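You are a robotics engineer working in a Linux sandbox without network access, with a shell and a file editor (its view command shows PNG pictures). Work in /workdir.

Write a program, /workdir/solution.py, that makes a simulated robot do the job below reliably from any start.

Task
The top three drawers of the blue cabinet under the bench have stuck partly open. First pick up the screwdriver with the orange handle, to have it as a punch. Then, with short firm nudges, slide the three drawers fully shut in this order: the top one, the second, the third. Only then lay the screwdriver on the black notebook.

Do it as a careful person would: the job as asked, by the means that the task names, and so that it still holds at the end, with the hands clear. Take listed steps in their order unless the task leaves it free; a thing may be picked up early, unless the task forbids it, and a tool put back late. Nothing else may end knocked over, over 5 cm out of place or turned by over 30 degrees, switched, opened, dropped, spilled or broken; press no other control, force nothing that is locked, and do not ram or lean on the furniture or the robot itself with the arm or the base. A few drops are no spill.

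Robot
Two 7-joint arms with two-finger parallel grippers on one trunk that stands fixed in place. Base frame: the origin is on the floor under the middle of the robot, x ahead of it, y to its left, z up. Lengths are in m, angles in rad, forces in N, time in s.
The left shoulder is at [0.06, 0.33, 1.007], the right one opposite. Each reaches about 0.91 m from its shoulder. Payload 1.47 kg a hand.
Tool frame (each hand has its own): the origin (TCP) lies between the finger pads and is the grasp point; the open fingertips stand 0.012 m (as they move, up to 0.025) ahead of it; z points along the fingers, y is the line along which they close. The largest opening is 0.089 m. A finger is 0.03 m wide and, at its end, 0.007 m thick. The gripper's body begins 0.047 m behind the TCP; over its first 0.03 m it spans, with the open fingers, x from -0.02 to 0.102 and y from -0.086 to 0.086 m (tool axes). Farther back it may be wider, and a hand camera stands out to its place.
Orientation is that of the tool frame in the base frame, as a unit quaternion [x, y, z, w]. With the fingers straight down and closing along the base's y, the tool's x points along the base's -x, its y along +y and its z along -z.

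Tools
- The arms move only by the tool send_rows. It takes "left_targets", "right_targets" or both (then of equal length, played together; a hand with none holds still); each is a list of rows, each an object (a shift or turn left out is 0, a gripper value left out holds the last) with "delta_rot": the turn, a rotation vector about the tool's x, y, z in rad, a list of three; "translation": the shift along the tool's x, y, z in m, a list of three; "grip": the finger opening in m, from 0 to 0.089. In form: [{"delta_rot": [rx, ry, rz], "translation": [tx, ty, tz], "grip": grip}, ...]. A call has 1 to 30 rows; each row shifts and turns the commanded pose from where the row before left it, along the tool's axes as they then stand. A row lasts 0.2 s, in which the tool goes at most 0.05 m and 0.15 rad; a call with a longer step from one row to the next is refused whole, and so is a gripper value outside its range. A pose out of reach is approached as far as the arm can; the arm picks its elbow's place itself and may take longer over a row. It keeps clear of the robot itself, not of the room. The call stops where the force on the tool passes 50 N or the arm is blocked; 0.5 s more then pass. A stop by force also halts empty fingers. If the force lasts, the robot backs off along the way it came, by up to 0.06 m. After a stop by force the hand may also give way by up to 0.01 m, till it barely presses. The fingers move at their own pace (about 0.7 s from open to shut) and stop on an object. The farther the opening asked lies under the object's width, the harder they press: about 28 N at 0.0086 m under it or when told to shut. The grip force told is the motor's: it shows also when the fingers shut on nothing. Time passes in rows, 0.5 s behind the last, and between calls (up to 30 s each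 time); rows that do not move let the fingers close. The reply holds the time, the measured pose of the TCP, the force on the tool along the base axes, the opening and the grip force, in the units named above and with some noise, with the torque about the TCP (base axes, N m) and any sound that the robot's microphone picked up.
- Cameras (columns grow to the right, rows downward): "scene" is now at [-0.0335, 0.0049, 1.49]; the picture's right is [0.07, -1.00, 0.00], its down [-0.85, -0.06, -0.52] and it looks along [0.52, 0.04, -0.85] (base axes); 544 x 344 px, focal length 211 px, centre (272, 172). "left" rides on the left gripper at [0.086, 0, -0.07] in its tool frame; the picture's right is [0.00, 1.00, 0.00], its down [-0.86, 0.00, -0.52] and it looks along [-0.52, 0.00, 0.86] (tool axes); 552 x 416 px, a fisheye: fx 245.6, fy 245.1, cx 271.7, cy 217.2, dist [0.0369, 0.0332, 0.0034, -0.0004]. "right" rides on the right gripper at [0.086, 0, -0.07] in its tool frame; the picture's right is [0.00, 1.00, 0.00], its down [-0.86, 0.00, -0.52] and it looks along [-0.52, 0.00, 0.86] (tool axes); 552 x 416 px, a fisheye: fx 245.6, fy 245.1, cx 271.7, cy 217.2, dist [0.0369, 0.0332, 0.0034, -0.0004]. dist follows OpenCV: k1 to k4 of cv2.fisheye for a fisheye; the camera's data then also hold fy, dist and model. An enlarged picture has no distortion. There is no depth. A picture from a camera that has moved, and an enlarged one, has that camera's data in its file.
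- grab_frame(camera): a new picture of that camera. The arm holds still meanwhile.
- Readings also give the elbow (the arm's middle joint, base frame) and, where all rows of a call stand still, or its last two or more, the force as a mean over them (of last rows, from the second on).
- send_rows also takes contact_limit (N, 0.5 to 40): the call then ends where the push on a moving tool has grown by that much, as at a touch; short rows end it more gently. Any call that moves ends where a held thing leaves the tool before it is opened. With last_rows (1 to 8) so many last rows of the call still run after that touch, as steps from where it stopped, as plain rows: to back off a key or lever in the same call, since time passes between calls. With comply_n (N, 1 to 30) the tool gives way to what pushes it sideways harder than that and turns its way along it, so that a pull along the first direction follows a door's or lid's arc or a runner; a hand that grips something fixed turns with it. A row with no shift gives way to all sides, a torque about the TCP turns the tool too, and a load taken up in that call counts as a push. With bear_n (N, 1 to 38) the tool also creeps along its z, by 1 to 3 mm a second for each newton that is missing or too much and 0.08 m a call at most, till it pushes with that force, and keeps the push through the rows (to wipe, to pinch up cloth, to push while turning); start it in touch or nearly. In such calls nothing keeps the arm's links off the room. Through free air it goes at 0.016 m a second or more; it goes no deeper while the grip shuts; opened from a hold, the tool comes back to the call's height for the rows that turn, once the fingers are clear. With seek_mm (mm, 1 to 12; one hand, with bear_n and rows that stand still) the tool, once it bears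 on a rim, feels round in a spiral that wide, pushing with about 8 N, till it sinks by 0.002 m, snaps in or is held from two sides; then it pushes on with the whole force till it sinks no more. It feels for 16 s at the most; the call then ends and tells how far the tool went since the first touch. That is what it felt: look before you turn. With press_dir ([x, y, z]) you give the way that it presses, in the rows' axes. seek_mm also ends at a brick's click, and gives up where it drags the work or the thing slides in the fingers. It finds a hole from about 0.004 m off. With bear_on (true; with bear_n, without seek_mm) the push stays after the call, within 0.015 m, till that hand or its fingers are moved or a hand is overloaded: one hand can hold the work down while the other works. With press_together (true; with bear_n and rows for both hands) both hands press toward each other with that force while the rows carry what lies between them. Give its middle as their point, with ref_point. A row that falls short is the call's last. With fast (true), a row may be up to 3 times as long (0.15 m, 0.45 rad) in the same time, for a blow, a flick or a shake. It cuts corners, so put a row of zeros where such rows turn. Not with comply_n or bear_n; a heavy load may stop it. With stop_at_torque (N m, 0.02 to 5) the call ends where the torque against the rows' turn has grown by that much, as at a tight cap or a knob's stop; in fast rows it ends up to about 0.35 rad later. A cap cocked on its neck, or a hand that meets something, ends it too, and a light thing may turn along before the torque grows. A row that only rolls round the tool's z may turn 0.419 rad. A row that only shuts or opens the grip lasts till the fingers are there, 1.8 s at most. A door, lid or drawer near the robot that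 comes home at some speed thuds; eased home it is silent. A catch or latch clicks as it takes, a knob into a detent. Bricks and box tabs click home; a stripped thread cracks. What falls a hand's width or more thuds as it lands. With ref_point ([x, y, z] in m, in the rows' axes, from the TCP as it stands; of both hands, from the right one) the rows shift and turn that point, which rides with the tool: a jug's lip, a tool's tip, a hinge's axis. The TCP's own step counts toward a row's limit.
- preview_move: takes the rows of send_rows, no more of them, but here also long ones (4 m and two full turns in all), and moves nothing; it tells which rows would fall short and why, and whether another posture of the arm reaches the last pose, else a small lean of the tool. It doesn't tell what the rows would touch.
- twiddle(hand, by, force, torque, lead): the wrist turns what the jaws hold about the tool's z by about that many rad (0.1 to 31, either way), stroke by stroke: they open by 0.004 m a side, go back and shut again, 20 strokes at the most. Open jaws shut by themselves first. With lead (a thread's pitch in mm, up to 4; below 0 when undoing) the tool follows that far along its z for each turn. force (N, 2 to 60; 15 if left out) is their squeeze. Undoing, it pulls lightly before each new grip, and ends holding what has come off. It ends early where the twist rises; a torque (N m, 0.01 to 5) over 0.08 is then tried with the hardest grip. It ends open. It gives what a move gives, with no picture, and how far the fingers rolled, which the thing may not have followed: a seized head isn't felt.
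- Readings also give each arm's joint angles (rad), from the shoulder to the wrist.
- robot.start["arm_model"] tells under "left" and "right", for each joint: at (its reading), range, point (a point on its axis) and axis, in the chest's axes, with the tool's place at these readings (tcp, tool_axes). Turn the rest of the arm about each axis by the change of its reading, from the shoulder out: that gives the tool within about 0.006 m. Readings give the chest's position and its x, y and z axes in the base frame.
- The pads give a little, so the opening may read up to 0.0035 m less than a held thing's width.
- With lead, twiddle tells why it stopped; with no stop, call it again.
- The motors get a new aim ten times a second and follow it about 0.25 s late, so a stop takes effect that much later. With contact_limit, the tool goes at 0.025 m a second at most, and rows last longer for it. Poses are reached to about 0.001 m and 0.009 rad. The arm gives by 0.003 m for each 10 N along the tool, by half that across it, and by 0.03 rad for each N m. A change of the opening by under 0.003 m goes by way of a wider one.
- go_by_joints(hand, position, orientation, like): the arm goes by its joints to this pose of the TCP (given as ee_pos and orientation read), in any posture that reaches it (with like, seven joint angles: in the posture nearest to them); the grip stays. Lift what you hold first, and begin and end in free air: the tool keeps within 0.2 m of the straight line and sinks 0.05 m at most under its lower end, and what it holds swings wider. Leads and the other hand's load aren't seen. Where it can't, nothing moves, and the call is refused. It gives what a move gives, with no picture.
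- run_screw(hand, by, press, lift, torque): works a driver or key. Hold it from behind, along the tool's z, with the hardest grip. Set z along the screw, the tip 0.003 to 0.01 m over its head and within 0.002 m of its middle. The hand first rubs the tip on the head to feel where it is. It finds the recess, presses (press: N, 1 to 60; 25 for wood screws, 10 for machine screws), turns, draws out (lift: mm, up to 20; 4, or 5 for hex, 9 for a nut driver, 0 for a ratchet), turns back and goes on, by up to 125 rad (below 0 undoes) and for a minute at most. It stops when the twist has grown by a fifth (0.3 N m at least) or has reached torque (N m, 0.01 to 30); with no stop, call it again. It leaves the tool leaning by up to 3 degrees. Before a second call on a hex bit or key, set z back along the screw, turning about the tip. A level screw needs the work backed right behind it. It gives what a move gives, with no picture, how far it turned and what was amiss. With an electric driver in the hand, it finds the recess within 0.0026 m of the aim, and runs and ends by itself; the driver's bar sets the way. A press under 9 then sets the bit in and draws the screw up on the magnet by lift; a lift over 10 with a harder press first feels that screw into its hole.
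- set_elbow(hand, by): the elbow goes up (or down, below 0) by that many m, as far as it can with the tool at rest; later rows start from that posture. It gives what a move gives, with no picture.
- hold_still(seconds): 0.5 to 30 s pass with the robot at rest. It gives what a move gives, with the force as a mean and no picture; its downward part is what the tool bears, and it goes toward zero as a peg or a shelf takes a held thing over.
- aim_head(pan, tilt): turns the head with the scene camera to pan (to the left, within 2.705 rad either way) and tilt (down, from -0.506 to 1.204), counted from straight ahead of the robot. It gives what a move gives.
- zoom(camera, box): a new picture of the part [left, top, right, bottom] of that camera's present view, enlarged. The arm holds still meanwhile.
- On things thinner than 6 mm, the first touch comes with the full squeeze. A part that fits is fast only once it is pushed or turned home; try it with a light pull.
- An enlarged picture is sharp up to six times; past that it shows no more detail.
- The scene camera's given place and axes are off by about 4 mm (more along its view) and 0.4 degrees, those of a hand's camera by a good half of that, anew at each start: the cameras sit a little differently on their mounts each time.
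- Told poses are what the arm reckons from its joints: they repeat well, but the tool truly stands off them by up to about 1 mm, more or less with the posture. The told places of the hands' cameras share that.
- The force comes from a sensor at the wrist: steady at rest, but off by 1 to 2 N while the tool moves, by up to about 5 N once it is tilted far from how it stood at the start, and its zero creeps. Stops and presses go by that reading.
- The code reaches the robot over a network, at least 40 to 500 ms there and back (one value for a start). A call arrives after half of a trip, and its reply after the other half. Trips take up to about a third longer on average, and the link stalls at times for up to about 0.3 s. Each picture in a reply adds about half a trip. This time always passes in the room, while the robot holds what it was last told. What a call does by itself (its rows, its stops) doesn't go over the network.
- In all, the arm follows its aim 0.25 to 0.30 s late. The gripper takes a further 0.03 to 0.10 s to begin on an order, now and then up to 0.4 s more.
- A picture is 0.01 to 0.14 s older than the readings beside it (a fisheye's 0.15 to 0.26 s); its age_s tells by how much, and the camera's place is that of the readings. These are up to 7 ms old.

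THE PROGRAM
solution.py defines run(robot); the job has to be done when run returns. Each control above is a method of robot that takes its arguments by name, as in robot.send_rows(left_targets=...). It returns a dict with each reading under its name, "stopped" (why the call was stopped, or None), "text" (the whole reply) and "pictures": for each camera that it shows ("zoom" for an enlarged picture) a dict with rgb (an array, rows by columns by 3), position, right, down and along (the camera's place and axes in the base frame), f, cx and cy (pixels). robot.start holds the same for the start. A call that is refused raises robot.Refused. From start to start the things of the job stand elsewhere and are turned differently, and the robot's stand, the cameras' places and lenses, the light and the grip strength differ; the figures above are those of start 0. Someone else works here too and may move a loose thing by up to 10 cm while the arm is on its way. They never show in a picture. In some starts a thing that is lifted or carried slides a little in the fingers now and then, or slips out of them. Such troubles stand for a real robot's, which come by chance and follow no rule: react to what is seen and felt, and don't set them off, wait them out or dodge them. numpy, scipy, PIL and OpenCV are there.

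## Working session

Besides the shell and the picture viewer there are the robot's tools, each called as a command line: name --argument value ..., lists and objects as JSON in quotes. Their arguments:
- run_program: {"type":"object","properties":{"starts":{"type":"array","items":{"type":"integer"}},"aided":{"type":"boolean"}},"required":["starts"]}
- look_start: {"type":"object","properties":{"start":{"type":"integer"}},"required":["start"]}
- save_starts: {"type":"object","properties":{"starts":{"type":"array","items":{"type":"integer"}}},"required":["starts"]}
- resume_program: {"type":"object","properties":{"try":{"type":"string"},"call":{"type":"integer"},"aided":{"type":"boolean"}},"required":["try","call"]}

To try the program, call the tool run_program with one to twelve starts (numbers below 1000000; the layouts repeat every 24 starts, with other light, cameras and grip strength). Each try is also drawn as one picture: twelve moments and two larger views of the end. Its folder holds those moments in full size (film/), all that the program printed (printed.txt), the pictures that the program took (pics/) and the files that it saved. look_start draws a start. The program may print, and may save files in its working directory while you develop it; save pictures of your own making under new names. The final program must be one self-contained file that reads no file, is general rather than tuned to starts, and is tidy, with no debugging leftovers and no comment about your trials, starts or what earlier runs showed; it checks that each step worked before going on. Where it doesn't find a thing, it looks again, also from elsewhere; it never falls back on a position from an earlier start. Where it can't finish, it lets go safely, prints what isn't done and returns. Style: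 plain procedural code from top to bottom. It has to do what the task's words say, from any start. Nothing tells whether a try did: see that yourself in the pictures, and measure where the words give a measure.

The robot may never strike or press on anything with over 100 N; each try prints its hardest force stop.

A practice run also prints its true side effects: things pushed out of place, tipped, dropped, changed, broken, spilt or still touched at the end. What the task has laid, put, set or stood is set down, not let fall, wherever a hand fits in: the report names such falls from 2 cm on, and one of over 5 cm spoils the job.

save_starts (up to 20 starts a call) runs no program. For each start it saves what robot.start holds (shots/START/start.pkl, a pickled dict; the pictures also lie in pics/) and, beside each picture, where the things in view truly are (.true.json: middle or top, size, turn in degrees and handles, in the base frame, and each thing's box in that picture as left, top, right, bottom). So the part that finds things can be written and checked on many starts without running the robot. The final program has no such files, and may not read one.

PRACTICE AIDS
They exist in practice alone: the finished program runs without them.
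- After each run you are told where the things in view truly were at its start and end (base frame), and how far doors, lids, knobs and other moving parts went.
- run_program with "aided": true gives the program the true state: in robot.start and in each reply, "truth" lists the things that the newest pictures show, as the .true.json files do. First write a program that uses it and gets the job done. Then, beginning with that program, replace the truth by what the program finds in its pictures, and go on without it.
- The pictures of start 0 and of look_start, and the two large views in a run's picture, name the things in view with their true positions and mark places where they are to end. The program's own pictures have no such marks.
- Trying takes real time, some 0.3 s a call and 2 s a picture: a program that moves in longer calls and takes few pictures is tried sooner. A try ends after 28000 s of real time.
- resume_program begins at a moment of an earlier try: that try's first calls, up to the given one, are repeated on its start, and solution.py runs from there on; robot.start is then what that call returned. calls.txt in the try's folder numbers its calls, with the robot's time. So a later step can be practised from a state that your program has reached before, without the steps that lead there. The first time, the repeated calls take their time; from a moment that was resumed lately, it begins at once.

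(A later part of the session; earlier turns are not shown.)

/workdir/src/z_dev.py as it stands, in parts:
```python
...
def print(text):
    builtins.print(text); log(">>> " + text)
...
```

View /workdir/tmp2.png

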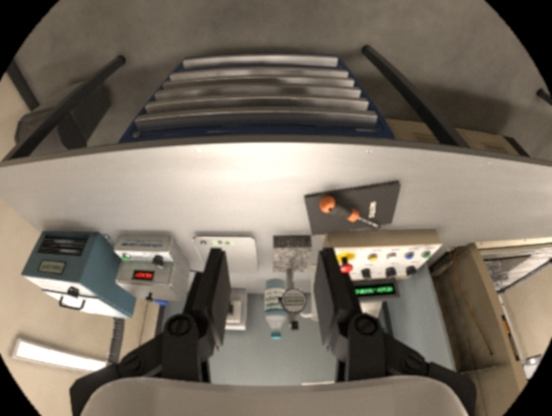

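run_program --starts '[2402,4803,7206,9622,12015,14419,16800,19214,21620,24023,26411,28801]'

```text
start 2402: the program ran to its end; ended at 138 s after 107 calls; force stops 0; side effects: none; picture: runs/036_start2402/film.png
truly, at the start (base frame, m): cross screwdriver middle [0.714, -0.084, 0.915], turned -82.0 degrees; top drawer cabinet drawer middle [0.593, -0.2, 0.706], slid to 0.08 (shut 0.0, open 0.375); second drawer cabinet drawer middle [0.573, -0.2, 0.634], slid to 0.1 (shut 0.0, open 0.375); third drawer cabinet drawer middle [0.553, -0.2, 0.562], slid to 0.12 (shut 0.0, open 0.375); notebook middle [0.611, 0.171, 0.906], turned 165.0 degrees; emergency stop middle [0.8, 0.034, 0.984], slid to 0.0 (shut 0.0, open 0.008); reset button middle [0.795, 0.114, 0.962], slid to -0.0 (shut 0.0, open 0.004); park button middle [0.795, 0.172, 0.962], slid to -0.0 (shut 0.0, open 0.004)
truly, at the end (base frame, m): cross screwdriver middle [0.601, 0.145, 0.928], turned 30.0 degrees; top drawer cabinet drawer middle [0.673, -0.2, 0.706], slid to -0.0 (shut 0.0, open 0.375); second drawer cabinet drawer middle [0.673, -0.2, 0.634], slid to -0.0 (shut 0.0, open 0.375); third drawer cabinet drawer middle [0.673, -0.2, 0.562], slid to -0.0 (shut 0.0, open 0.375); notebook middle [0.611, 0.171, 0.906], turned 165.0 degrees
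truly, parts that move: top drawer cabinet drawer slides from 0 (shut) to 375 (open) mm: 80 at the start, 0 to 80 on the way, -0 at the end; second drawer cabinet drawer slides from 0 (shut) to 375 (open) mm: 100 at the start, -0 to 100 on the way, -0 at the end; third drawer cabinet drawer slides from 0 (shut) to 375 (open) mm: 120 at the start, 0 to 120 on the way, -0 at the end; emergency stop slides from 0 (shut) to 8 (open) mm: 0 at the start, 0 to 0 on the way, 0 at the end; reset button slides from 0 (shut) to 4 (open) mm: -0 at the start, -0 to -0 on the way, -0 at the end; park button slides from 0 (shut) to 4 (open) mm: -0 at the start, -0 to -0 on the way, -0 at the end; start button slides from 0 (shut) to 4 (open) mm: -0 at the start, -0 to -0 on the way, -0 at the end; focus button slides from 0 (shut) to 4 (open) mm: -0 at the start, -0 to -0 on the way, -0 at the end
Done: the three drawers are shut and the screwdriver lies on the notebook.

start 4803: the program ran to its end; ended at 215 s after 136 calls; force stops 0; side effects: none; picture: runs/036_start4803/film.png
truly, at the start (base frame, m): cross screwdriver middle [0.771, -0.066, 0.915], turned -124.0 degrees; top drawer cabinet drawer middle [0.743, -0.05, 0.706], slid to 0.08 (shut 0.0, open 0.375); second drawer cabinet drawer middle [0.723, -0.05, 0.634], slid to 0.1 (shut 0.0, open 0.375); third drawer cabinet drawer middle [0.703, -0.05, 0.562], slid to 0.12 (shut 0.0, open 0.375); notebook middle [0.74, 0.175, 0.906], turned 169.0 degrees
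truly, at the end (base frame, m): cross screwdriver middle [0.74, 0.177, 0.928], turned 49.0 degrees; top drawer cabinet drawer middle [0.823, -0.05, 0.706], slid to -0.0 (shut 0.0, open 0.375); second drawer cabinet drawer middle [0.823, -0.05, 0.634], slid to -0.0 (shut 0.0, open 0.375); third drawer cabinet drawer middle [0.823, -0.05, 0.562], slid to -0.0 (shut 0.0, open 0.375); notebook middle [0.741, 0.175, 0.906], turned 169.0 degrees
truly, parts that move: top drawer cabinet drawer slides from 0 (shut) to 375 (open) mm: 80 at the start, 0 to 80 on the way, -0 at the end; second drawer cabinet drawer slides from 0 (shut) to 375 (open) mm: 100 at the start, -0 to 100 on the way, -0 at the end; third drawer cabinet drawer slides from 0 (shut) to 375 (open) mm: 120 at the start, 0 to 120 on the way, -0 at the end; bath timer dial turns from 0 (shut) to 90 (open) degrees: 0 at the start, 0 to 0 on the way, 0 at the end; bath start button slides from 0 (shut) to 4 (open) mm: -0 at the start, -0 to -0 on the way, -0 at the end; extractor switch turns from 0 (shut) to 90 (open) degrees: 0 at the start, 0 to 0 on the way, 0 at the end; parts scale tare button slides from 0 (shut) to 2 (open) mm: -0 at the start, -0 to -0 on the way, -0 at the end; gauge plunger slides from 0 (shut) to 25 (open) mm: -0 at the start, -0 to -0 on the way, -0 at the end
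Done: the three drawers are shut and the screwdriver lies on the notebook.

start 7206: the program ran to its end; ended at 220 s after 146 calls; force stops 0; side effects: none; picture: runs/036_start7206/film.png
truly, at the start (base frame, m): cross screwdriver middle [0.777, -0.067, 0.915], turned 180.0 degrees; top drawer cabinet drawer middle [0.793, -0.2, 0.706], slid to 0.08 (shut 0.0, open 0.375); second drawer cabinet drawer middle [0.773, -0.2, 0.634], slid to 0.1 (shut 0.0, open 0.375); third drawer cabinet drawer middle [0.753, -0.2, 0.562], slid to 0.12 (shut 0.0, open 0.375); notebook middle [0.745, 0.21, 0.906], turned 176.0 degrees
truly, at the end (base frame, m): cross screwdriver middle [0.742, 0.208, 0.928], turned -64.0 degrees; top drawer cabinet drawer middle [0.873, -0.2, 0.706], slid to 0.0 (shut 0.0, open 0.375); second drawer cabinet drawer middle [0.873, -0.2, 0.634], slid to -0.0 (shut 0.0, open 0.375); third drawer cabinet drawer middle [0.873, -0.2, 0.562], slid to -0.0 (shut 0.0, open 0.375); notebook middle [0.745, 0.21, 0.906], turned 176.0 degrees
truly, parts that move: top drawer cabinet drawer slides from 0 (shut) to 375 (open) mm: 80 at the start, 0 to 80 on the way, 0 at the end; second drawer cabinet drawer slides from 0 (shut) to 375 (open) mm: 100 at the start, 0 to 100 on the way, -0 at the end; third drawer cabinet drawer slides from 0 (shut) to 375 (open) mm: 120 at the start, 0 to 120 on the way, -0 at the end; gauge plunger slides from 0 (shut) to 25 (open) mm: -0 at the start, -0 to -0 on the way, -0 at the end; emergency stop slides from 0 (shut) to 8 (open) mm: 0 at the start, 0 to 0 on the way, 0 at the end; reset button slides from 0 (shut) to 4 (open) mm: -0 at the start, -0 to -0 on the way, -0 at the end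; park button slides from 0 (shut) to 4 (open) mm: -0 at the start, -0 to -0 on the way, -0 at the end; main switch turns from 0 (shut) to 90 (open) degrees: 90 at the start, 90 to 90 on the way, 90 at the end
Done: the three drawers are shut and the screwdriver lies on the notebook.

start 9622: the program ran to its end; ended at 153 s after 118 calls; force stops 0; side effects: none; picture: runs/036_start9622/film.png
truly, at the start (base frame, m): cross screwdriver middle [0.74, 0.26, 0.915], turned 133.0 degrees; top drawer cabinet drawer middle [0.525, 0.313, 0.706], slid to 0.08 (shut 0.0, open 0.375); second drawer cabinet drawer middle [0.511, 0.299, 0.634], slid to 0.1 (shut 0.0, open 0.375); third drawer cabinet drawer middle [0.497, 0.285, 0.562], slid to 0.12 (shut 0.0, open 0.375); notebook middle [0.438, 0.479, 0.906], turned 65.0 degrees; gauge plunger middle [0.619, 0.542, 1.088], slid to -0.0 (shut 0.0, open 0.025); emergency stop middle [0.506, 0.625, 0.984], slid to 0.0 (shut 0.0, open 0.008); reset button middle [0.446, 0.678, 0.962], slid to -0.0 (shut 0.0, open 0.004); park button middle [0.405, 0.719, 0.962], slid to -0.0 (shut 0.0, open 0.004); digital gauge middle [0.636, 0.559, 1.005], turned -45.0 degrees; main switch middle [0.568, 0.687, 0.966], turned to 90.0 degrees (shut 0.0, open 90.0); focus button middle [0.364, 0.76, 0.962], slid to -0.0 (shut 0.0, open 0.004); text dial middle [0.503, 0.751, 0.967], turned to 0.0 degrees (shut 0.0, open 120.0)
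truly, at the end (base frame, m): cross screwdriver middle [0.433, 0.483, 0.928], turned 123.0 degrees; top drawer cabinet drawer middle [0.582, 0.37, 0.706], slid to -0.0 (shut 0.0, open 0.375); second drawer cabinet drawer middle [0.582, 0.37, 0.634], slid to -0.0 (shut 0.0, open 0.375); third drawer cabinet drawer middle [0.582, 0.37, 0.562], slid to -0.0 (shut 0.0, open 0.375); notebook middle [0.438, 0.481, 0.906], turned 65.0 degrees
truly, parts that move: top drawer cabinet drawer slides from 0 (shut) to 375 (open) mm: 80 at the start, 0 to 80 on the way, -0 at the end; second drawer cabinet drawer slides from 0 (shut) to 375 (open) mm: 100 at the start, 0 to 100 on the way, -0 at the end; third drawer cabinet drawer slides from 0 (shut) to 375 (open) mm: 120 at the start, 0 to 120 on the way, -0 at the end; gauge plunger slides from 0 (shut) to 25 (open) mm: -0 at the start, -0 to -0 on the way, -0 at the end; emergency stop slides from 0 (shut) to 8 (open) mm: 0 at the start, 0 to 0 on the way, 0 at the end; reset button slides from 0 (shut) to 4 (open) mm: -0 at the start, -0 to -0 on the way, -0 at the end; park button slides from 0 (shut) to 4 (open) mm: -0 at the start, -0 to -0 on the way, -0 at the end; main switch turns from 0 (shut) to 90 (open) degrees: 90 at the start, 90 to 90 on the way, 90 at the end
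Trying again: the screwdriver slipped out of the fingers.
Done: the three drawers are shut and the screwdriver lies on the notebook.

start 12015: the program ran to its end; ended at 144 s after 113 calls; force stops 0; side effects: none; picture: runs/036_start12015/film.png
truly, at the start (base frame, m): cross screwdriver middle [0.554, -0.117, 0.915], turned 30.0 degrees; top drawer cabinet drawer middle [0.561, -0.136, 0.706], slid to 0.08 (shut 0.0, open 0.375); second drawer cabinet drawer middle [0.547, -0.122, 0.634], slid to 0.1 (shut 0.0, open 0.375); third drawer cabinet drawer middle [0.532, -0.108, 0.562], slid to 0.12 (shut 0.0, open 0.375); notebook middle [0.813, 0.064, 0.906], turned 105.0 degrees; bath timer dial middle [0.514, -0.464, 0.97], turned to 0.0 degrees (shut 0.0, open 90.0); parts scale tare button middle [0.593, -0.367, 0.919], slid to -0.0 (shut 0.0, open 0.002); bath start button middle [0.44, -0.539, 0.965], slid to -0.0 (shut 0.0, open 0.004); marker pen middle [0.377, -0.28, 0.702], turned -114.0 degrees; bath lid middle [0.545, -0.566, 1.042], turned -135.0 degrees; ultrasonic bath middle [0.526, -0.547, 0.965], turned -135.0 degrees; magnifying glass middle [0.523, -0.149, 0.703], turned -135.0 degrees; parts scale middle [0.693, -0.389, 0.909], turned -135.0 degrees
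truly, at the end (base frame, m): cross screwdriver middle [0.808, 0.088, 0.928], turned -15.0 degrees; top drawer cabinet drawer middle [0.617, -0.193, 0.706], slid to -0.0 (shut 0.0, open 0.375); second drawer cabinet drawer middle [0.617, -0.193, 0.634], slid to -0.0 (shut 0.0, open 0.375); third drawer cabinet drawer middle [0.617, -0.193, 0.562], slid to -0.0 (shut 0.0, open 0.375); notebook middle [0.813, 0.064, 0.906], turned 105.0 degrees; extractor switch middle [0.337, -0.655, 1.082], turned to 0.0 degrees (shut 0.0, open 90.0); extractor lid middle [0.397, -0.821, 1.076], turned to -0.0 degrees (shut 0.0, open 100.0); bath start button middle [0.44, -0.539, 0.965], slid to -0.0 (shut 0.0, open 0.004); bath lid middle [0.545, -0.566, 1.042], turned -135.0 degrees; bath timer dial middle [0.514, -0.464, 0.97], turned to 0.0 degrees (shut 0.0, open 90.0); ultrasonic bath middle [0.526, -0.547, 0.965], turned -135.0 degrees
truly, parts that move: top drawer cabinet drawer slides from 0 (shut) to 375 (open) mm: 80 at the start, 0 to 80 on the way, -0 at the end; second drawer cabinet drawer slides from 0 (shut) to 375 (open) mm: 100 at the start, 0 to 100 on the way, -0 at the end; third drawer cabinet drawer slides from 0 (shut) to 375 (open) mm: 120 at the start, 0 to 120 on the way, -0 at the end; bath timer dial turns from 0 (shut) to 90 (open) degrees: 0 at the start, 0 to 0 on the way, 0 at the end; parts scale tare button slides from 0 (shut) to 2 (open) mm: -0 at the start, -0 to -0 on the way, -0 at the end; bath start button slides from 0 (shut) to 4 (open) mm: -0 at the start, -0 to -0 on the way, -0 at the end; extractor switch turns from 0 (shut) to 90 (open) degrees: 0 at the start, 0 to 0 on the way, 0 at the end; extractor lid turns from 0 (shut)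 to 100 (open) degrees: -0 at the start, -0 to -0 on the way, -0 at the end
Done: the three drawers are shut and the screwdriver lies on the notebook.

start 14419: the program ran to its end; ended at 162 s after 118 calls; force stops 0; side effects: none; picture: runs/036_start14419/film.png
truly, at the start (base frame, m): cross screwdriver middle [0.561, -0.152, 0.915], turned 161.0 degrees; top drawer cabinet drawer middle [0.631, -0.136, 0.706], slid to 0.08 (shut 0.0, open 0.375); second drawer cabinet drawer middle [0.617, -0.122, 0.634], slid to 0.1 (shut 0.0, open 0.375); third drawer cabinet drawer middle [0.603, -0.108, 0.562], slid to 0.12 (shut 0.0, open 0.375); notebook middle [0.815, 0.026, 0.906], turned 141.0 degrees; bath timer dial middle [0.585, -0.464, 0.97], turned to 0.0 degrees (shut 0.0, open 90.0); bath start button middle [0.511, -0.539, 0.965], slid to -0.0 (shut 0.0, open 0.004)
truly, at the end (base frame, m): cross screwdriver middle [0.796, 0.009, 0.928], turned 5.0 degrees; top drawer cabinet drawer middle [0.688, -0.193, 0.706], slid to -0.0 (shut 0.0, open 0.375); second drawer cabinet drawer middle [0.688, -0.193, 0.634], slid to -0.0 (shut 0.0, open 0.375); third drawer cabinet drawer middle [0.688, -0.193, 0.562], slid to -0.0 (shut 0.0, open 0.375); notebook middle [0.815, 0.026, 0.906], turned 141.0 degrees
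truly, parts that move: top drawer cabinet drawer slides from 0 (shut) to 375 (open) mm: 80 at the start, 0 to 80 on the way, -0 at the end; second drawer cabinet drawer slides from 0 (shut) to 375 (open) mm: 100 at the start, -0 to 100 on the way, -0 at the end; third drawer cabinet drawer slides from 0 (shut) to 375 (open) mm: 120 at the start, 0 to 120 on the way, -0 at the end; bath timer dial turns from 0 (shut) to 90 (open) degrees: 0 at the start, 0 to 0 on the way, 0 at the end; bath start button slides from 0 (shut) to 4 (open) mm: -0 at the start, -0 to -0 on the way, -0 at the end; extractor switch turns from 0 (shut) to 90 (open) degrees: 0 at the start, 0 to 0 on the way, 0 at the end; parts scale tare button slides from 0 (shut) to 2 (open) mm: -0 at the start, -0 to -0 on the way, -0 at the end; extractor lid turns from 0 (shut) to 100 (open) degrees: -0 at the start, -0 to -0 on the way, -0 at the end
Done: the three drawers are shut and the screwdriver lies on the notebook.

start 16800: the program ran to its end; ended at 137 s after 107 calls; force stops 0; side effects: none; picture: runs/036_start16800/film.png
truly, at the start (base frame, m): cross screwdriver middle [0.675, 0.024, 0.915], turned 3.0 degrees; top drawer cabinet drawer middle [0.702, 0.066, 0.706], slid to 0.08 (shut 0.0, open 0.375); second drawer cabinet drawer middle [0.688, 0.052, 0.634], slid to 0.1 (shut 0.0, open 0.375); third drawer cabinet drawer middle [0.674, 0.038, 0.562], slid to 0.12 (shut 0.0, open 0.375); notebook middle [0.539, 0.249, 0.906], turned -31.0 degrees
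truly, at the end (base frame, m): cross screwdriver middle [0.537, 0.25, 0.928], turned 29.0 degrees; top drawer cabinet drawer middle [0.759, 0.123, 0.706], slid to -0.0 (shut 0.0, open 0.375); second drawer cabinet drawer middle [0.759, 0.123, 0.634], slid to -0.0 (shut 0.0, open 0.375); third drawer cabinet drawer middle [0.759, 0.123, 0.562], slid to -0.0 (shut 0.0, open 0.375); notebook middle [0.539, 0.249, 0.906], turned -31.0 degrees; orange switch cable middle [0.436, 0.784, 1.069]; start button middle [0.5, 0.554, 0.962], slid to -0.0 (shut 0.0, open 0.004); focus button middle [0.541, 0.513, 0.962], slid to -0.0 (shut 0.0, open 0.004); laser switch middle [0.569, 0.615, 0.967], turned to 90.0 degrees (shut 0.0, open 90.0); park button middle [0.582, 0.472, 0.962], slid to -0.0 (shut 0.0, open 0.004); lamp switch middle [0.621, 0.562, 0.967], turned to 90.0 degrees (shut 0.0, open 90.0); reset button middle [0.623, 0.431, 0.962], slid to -0.0 (shut 0.0, open 0.004)
truly, parts that move: top drawer cabinet drawer slides from 0 (shut) to 375 (open) mm: 80 at the start, 0 to 80 on the way, -0 at the end; second drawer cabinet drawer slides from 0 (shut) to 375 (open) mm: 100 at the start, -0 to 100 on the way, -0 at the end; third drawer cabinet drawer slides from 0 (shut) to 375 (open) mm: 120 at the start, 0 to 120 on the way, -0 at the end; start button slides from 0 (shut) to 4 (open) mm: -0 at the start, -0 to -0 on the way, -0 at the end; focus button slides from 0 (shut) to 4 (open) mm: -0 at the start, -0 to -0 on the way, -0 at the end; park button slides from 0 (shut) to 4 (open) mm: -0 at the start, -0 to -0 on the way, -0 at the end; reset button slides from 0 (shut) to 4 (open) mm: -0 at the start, -0 to -0 on the way, -0 at the end; emergency stop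 slides from 0 (shut) to 8 (open) mm: 0 at the start, 0 to 0 on the way, 0 at the end
Done: the three drawers are shut and the screwdriver lies on the notebook.

start 19214: the program ran to its end; ended at 198 s after 147 calls; force stops 0; side effects: none; picture: runs/036_start19214/film.png
truly, at the start (base frame, m): cross screwdriver middle [0.654, -0.251, 0.915], turned 31.0 degrees; top drawer cabinet drawer middle [0.693, -0.1, 0.706], slid to 0.08 (shut 0.0, open 0.375); second drawer cabinet drawer middle [0.673, -0.1, 0.634], slid to 0.1 (shut 0.0, open 0.375); third drawer cabinet drawer middle [0.653, -0.1, 0.562], slid to 0.12 (shut 0.0, open 0.375); notebook middle [0.697, 0.385, 0.906], turned 134.0 degrees
truly, at the end (base frame, m): cross screwdriver middle [0.698, 0.389, 0.928], turned 14.0 degrees; top drawer cabinet drawer middle [0.773, -0.1, 0.706], slid to -0.0 (shut 0.0, open 0.375); second drawer cabinet drawer middle [0.773, -0.1, 0.634], slid to -0.0 (shut 0.0, open 0.375); third drawer cabinet drawer middle [0.773, -0.1, 0.562], slid to -0.0 (shut 0.0, open 0.375); notebook middle [0.698, 0.385, 0.906], turned 134.0 degrees
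truly, parts that move: top drawer cabinet drawer slides from 0 (shut) to 375 (open) mm: 80 at the start, 0 to 80 on the way, -0 at the end; second drawer cabinet drawer slides from 0 (shut) to 375 (open) mm: 100 at the start, -0 to 100 on the way, -0 at the end; third drawer cabinet drawer slides from 0 (shut) to 375 (open) mm: 120 at the start, 0 to 120 on the way, -0 at the end; gauge plunger slides from 0 (shut) to 25 (open) mm: -0 at the start, -0 to -0 on the way, -0 at the end; bath timer dial turns from 0 (shut) to 90 (open) degrees: 0 at the start, 0 to 0 on the way, 0 at the end; bath start button slides from 0 (shut) to 4 (open) mm: -0 at the start, -0 to -0 on the way, -0 at the end; extractor switch turns from 0 (shut) to 90 (open) degrees: 0 at the start, 0 to 0 on the way, 0 at the end; fourth drawer cabinet drawer slides from 0 (shut) to 375 (open) mm: 0 at the start, 0 to 0 on the way, 0 at the end
Trying again: the fingers did not come down round the handle.
Done: the three drawers are shut and the screwdriver lies on the notebook.

start 21620: the program ran to its end; ended at 192 s after 141 calls; force stops 0; side effects: none; picture: runs/036_start21620/film.png
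truly, at the start (base frame, m): cross screwdriver middle [0.673, -0.321, 0.915], turned 97.0 degrees; top drawer cabinet drawer middle [0.693, -0.1, 0.706], slid to 0.08 (shut 0.0, open 0.375); second drawer cabinet drawer middle [0.673, -0.1, 0.634], slid to 0.1 (shut 0.0, open 0.375); third drawer cabinet drawer middle [0.653, -0.1, 0.562], slid to 0.12 (shut 0.0, open 0.375); notebook middle [0.7, 0.29, 0.906], turned 64.0 degrees
truly, at the end (base frame, m): cross screwdriver middle [0.701, 0.298, 0.928], turned 124.0 degrees; top drawer cabinet drawer middle [0.773, -0.1, 0.706], slid to -0.0 (shut 0.0, open 0.375); second drawer cabinet drawer middle [0.773, -0.1, 0.634], slid to -0.0 (shut 0.0, open 0.375); third drawer cabinet drawer middle [0.773, -0.1, 0.562], slid to -0.0 (shut 0.0, open 0.375); notebook middle [0.7, 0.29, 0.906], turned 64.0 degrees
truly, parts that move: top drawer cabinet drawer slides from 0 (shut) to 375 (open) mm: 80 at the start, 0 to 80 on the way, -0 at the end; second drawer cabinet drawer slides from 0 (shut) to 375 (open) mm: 100 at the start, -0 to 100 on the way, -0 at the end; third drawer cabinet drawer slides from 0 (shut) to 375 (open) mm: 120 at the start, 0 to 120 on the way, -0 at the end; gauge plunger slides from 0 (shut) to 25 (open) mm: -0 at the start, -0 to -0 on the way, -0 at the end; bath timer dial turns from 0 (shut) to 90 (open) degrees: 0 at the start, 0 to 0 on the way, 0 at the end; bath start button slides from 0 (shut) to 4 (open) mm: -0 at the start, -0 to -0 on the way, -0 at the end; extractor switch turns from 0 (shut) to 90 (open) degrees: 0 at the start, 0 to 0 on the way, 0 at the end; parts scale tare button slides from 0 (shut) to 2 (open) mm: -0 at the start, -0 to -0 on the way, -0 at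 the end
Trying again: the fingers did not come down round the handle.
Done: the three drawers are shut and the screwdriver lies on the notebook.

start 24023: the program ran to its end; ended at 177 s after 107 calls; force stops 0; side effects: none; picture: runs/036_start24023/film.png
truly, at the start (base frame, m): cross screwdriver middle [0.711, -0.126, 0.915], turned 98.0 degrees; top drawer cabinet drawer middle [0.643, -0.1, 0.706], slid to 0.08 (shut 0.0, open 0.375); second drawer cabinet drawer middle [0.623, -0.1, 0.634], slid to 0.1 (shut 0.0, open 0.375); third drawer cabinet drawer middle [0.603, -0.1, 0.562], slid to 0.12 (shut 0.0, open 0.375); notebook middle [0.658, 0.104, 0.906], turned -89.0 degrees
truly, at the end (base frame, m): cross screwdriver middle [0.658, 0.104, 0.928], turned 31.0 degrees; top drawer cabinet drawer middle [0.723, -0.1, 0.706], slid to -0.0 (shut 0.0, open 0.375); second drawer cabinet drawer middle [0.723, -0.1, 0.634], slid to -0.0 (shut 0.0, open 0.375); third drawer cabinet drawer middle [0.723, -0.1, 0.562], slid to -0.0 (shut 0.0, open 0.375); notebook middle [0.659, 0.105, 0.906], turned -89.0 degrees
truly, parts that move: top drawer cabinet drawer slides from 0 (shut) to 375 (open) mm: 80 at the start, 0 to 80 on the way, -0 at the end; second drawer cabinet drawer slides from 0 (shut) to 375 (open) mm: 100 at the start, -0 to 100 on the way, -0 at the end; third drawer cabinet drawer slides from 0 (shut) to 375 (open) mm: 120 at the start, 0 to 120 on the way, -0 at the end; gauge plunger slides from 0 (shut) to 25 (open) mm: -0 at the start, -0 to -0 on the way, -0 at the end; emergency stop slides from 0 (shut) to 8 (open) mm: 0 at the start, 0 to 0 on the way, 0 at the end; bath timer dial turns from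 0 (shut) to 90 (open) degrees: 0 at the start, 0 to 0 on the way, 0 at the end; bath start button slides from 0 (shut) to 4 (open) mm: -0 at the start, -0 to -0 on the way, -0 at the end; main switch turns from 0 (shut) to 90 (open) degrees: 90 at the start, 90 to 90 on the way, 90 at the end
Done: the three drawers are shut and the screwdriver lies on the notebook.

start 26411: the program ran to its end; ended at 163 s after 108 calls; force stops 0; side effects: none; picture: runs/036_start26411/film.png
truly, at the start (base frame, m): cross screwdriver middle [0.62, -0.1, 0.915], turned 29.0 degrees; top drawer cabinet drawer middle [0.593, -0.2, 0.706], slid to 0.08 (shut 0.0, open 0.375); second drawer cabinet drawer middle [0.573, -0.2, 0.634], slid to 0.1 (shut 0.0, open 0.375); third drawer cabinet drawer middle [0.553, -0.2, 0.562], slid to 0.12 (shut 0.0, open 0.375); notebook middle [0.621, 0.25, 0.906], turned -82.0 degrees
truly, at the end (base frame, m): cross screwdriver middle [0.588, 0.233, 0.928], turned 37.0 degrees; top drawer cabinet drawer middle [0.673, -0.2, 0.706], slid to -0.0 (shut 0.0, open 0.375); second drawer cabinet drawer middle [0.673, -0.2, 0.634], slid to -0.0 (shut 0.0, open 0.375); third drawer cabinet drawer middle [0.673, -0.2, 0.562], slid to -0.0 (shut 0.0, open 0.375); notebook middle [0.621, 0.25, 0.906], turned -82.0 degrees
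truly, parts that move: top drawer cabinet drawer slides from 0 (shut) to 375 (open) mm: 80 at the start, 0 to 80 on the way, -0 at the end; second drawer cabinet drawer slides from 0 (shut) to 375 (open) mm: 100 at the start, -0 to 100 on the way, -0 at the end; third drawer cabinet drawer slides from 0 (shut) to 375 (open) mm: 120 at the start, 0 to 120 on the way, -0 at the end; gauge plunger slides from 0 (shut) to 25 (open) mm: -0 at the start, -0 to -0 on the way, -0 at the end; emergency stop slides from 0 (shut) to 8 (open) mm: 0 at the start, 0 to 0 on the way, 0 at the end; reset button slides from 0 (shut) to 4 (open) mm: -0 at the start, -0 to -0 on the way, -0 at the end; park button slides from 0 (shut) to 4 (open) mm: -0 at the start, -0 to -0 on the way, -0 at the end; main switch turns from 0 (shut) to 90 (open) degrees: 90 at the start, 90 to 90 on the way, 90 at the end
Done: the three drawers are shut and the screwdriver lies on the notebook.

start 28801: the program ran to its end; ended at 154 s after 110 calls; force stops 0; side effects: none; picture: runs/036_start28801/film.png
truly, at the start (base frame, m): cross screwdriver middle [0.7, -0.204, 0.915], turned -68.0 degrees; top drawer cabinet drawer middle [0.693, 0.0, 0.706], slid to 0.08 (shut 0.0, open 0.375); second drawer cabinet drawer middle [0.673, 0.0, 0.634], slid to 0.1 (shut 0.0, open 0.375); third drawer cabinet drawer middle [0.653, 0.0, 0.562], slid to 0.12 (shut 0.0, open 0.375); notebook middle [0.658, 0.394, 0.906], turned -11.0 degrees
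truly, at the end (base frame, m): cross screwdriver middle [0.664, 0.392, 0.928], turned -71.0 degrees; top drawer cabinet drawer middle [0.773, 0.0, 0.706], slid to -0.0 (shut 0.0, open 0.375); second drawer cabinet drawer middle [0.773, 0.0, 0.634], slid to -0.0 (shut 0.0, open 0.375); third drawer cabinet drawer middle [0.773, 0.0, 0.562], slid to -0.0 (shut 0.0, open 0.375); notebook middle [0.658, 0.394, 0.906], turned -11.0 degrees
truly, parts that move: top drawer cabinet drawer slides from 0 (shut) to 375 (open) mm: 80 at the start, 0 to 80 on the way, -0 at the end; second drawer cabinet drawer slides from 0 (shut) to 375 (open) mm: 100 at the start, -0 to 100 on the way, -0 at the end; third drawer cabinet drawer slides from 0 (shut) to 375 (open) mm: 120 at the start, 0 to 120 on the way, -0 at the end; extractor switch turns from 0 (shut) to 90 (open) degrees: 0 at the start, 0 to 0 on the way, 0 at the end; bath timer dial turns from 0 (shut) to 90 (open) degrees: 0 at the start, 0 to 0 on the way, 0 at the end; emergency stop slides from 0 (shut) to 8 (open) mm: 0 at the start, 0 to 0 on the way, 0 at the end; focus button slides from 0 (shut) to 4 (open) mm: -0 at the start, -0 to -0 on the way, -0 at the end; gauge plunger slides from 0 (shut) to 25 (open) mm: -0 at the start, -0 to -0 on the way, -0 at the end
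Done: the three drawers are shut and the screwdriver lies on the notebook.
```

```bash
cd /workdir && for d in runs/034_start100 runs/035_start123 runs/036_start28801; do cmp solution.py $d/solution.py && echo same as $d; done
grep -c "open(\|pickle\|truth\|DEV" solution.py
grep -h "Trying again\|Looking from\|Stopped\|Done" runs/03[456]_*/printed.txt | sort | uniq -c
for k in "slipped" "did not come down" "not where it was" "has shifted"; do echo -n "$k: "; grep -l "$k" runs/03[456]_*/printed.txt | wc -l; done
python3 - <<'E'
import glob,cv2,numpy as np
tiles=[]
for d in sorted(glob.glob('runs/036_*')):
    im=cv2.imread(sorted(glob.glob(d+'/pics/*.png'))[-1])[40:290,60:552]; im=cv2.resize(im,(440,224),interpolation=cv2.INTER_AREA)
    cv2.putText(im,d[9:],(5,18),0,0.55,(0,255,255),2); tiles.append(im)
cv2.imwrite('tmp.png',np.vstack([np.hstack(tiles[i:i+3]) for i in range(0,12,3)]))
E
```

```text
same as runs/034_start100
same as runs/035_start123
same as runs/036_start28801
0
     36 Done: the three drawers are shut and the screwdriver lies on the notebook.
      4 Trying again: the fingers did not come down round the handle.
      3 Trying again: the notebook or the screwdriver has shifted.
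      1 Trying again: the screwdriver is not where it was.
      6 Trying again: the screwdriver slipped out of the fingers.
slipped: 4
did not come down: 4
not where it was: 1
has shifted: 3
```

View /workdir/tmp.png

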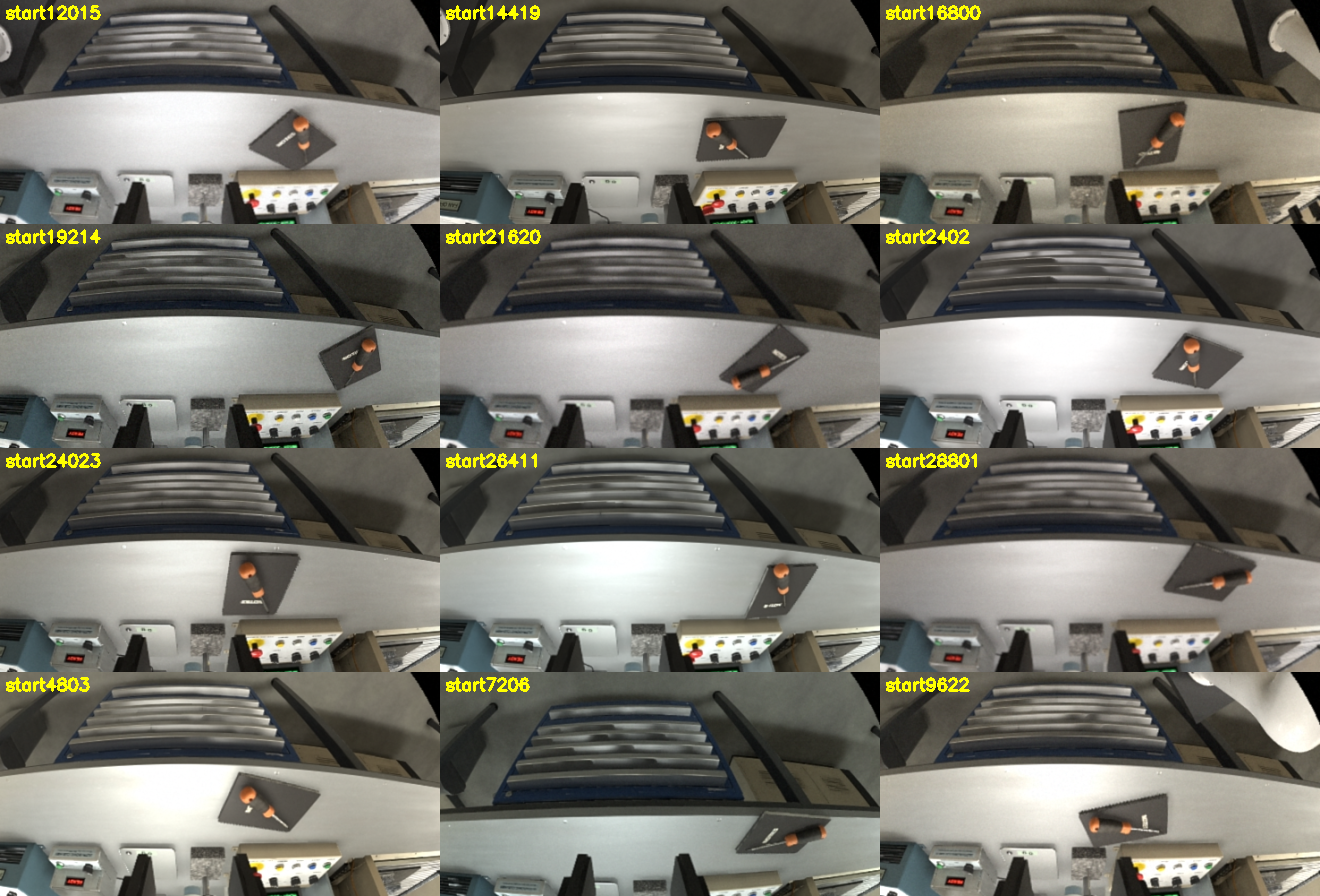

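```bash
cd /workdir && cmp solution.py solution_034.py && echo "identical to tested build" && python3 -c "import ast;ast.parse(open('solution.py').read());print('parses')" && wc -l solution.py && grep -nE "open\(|pickle|truth|imwrite|\.save\(" solution.py || true
```

```text
identical to tested build
parses
1313 solution.py
```

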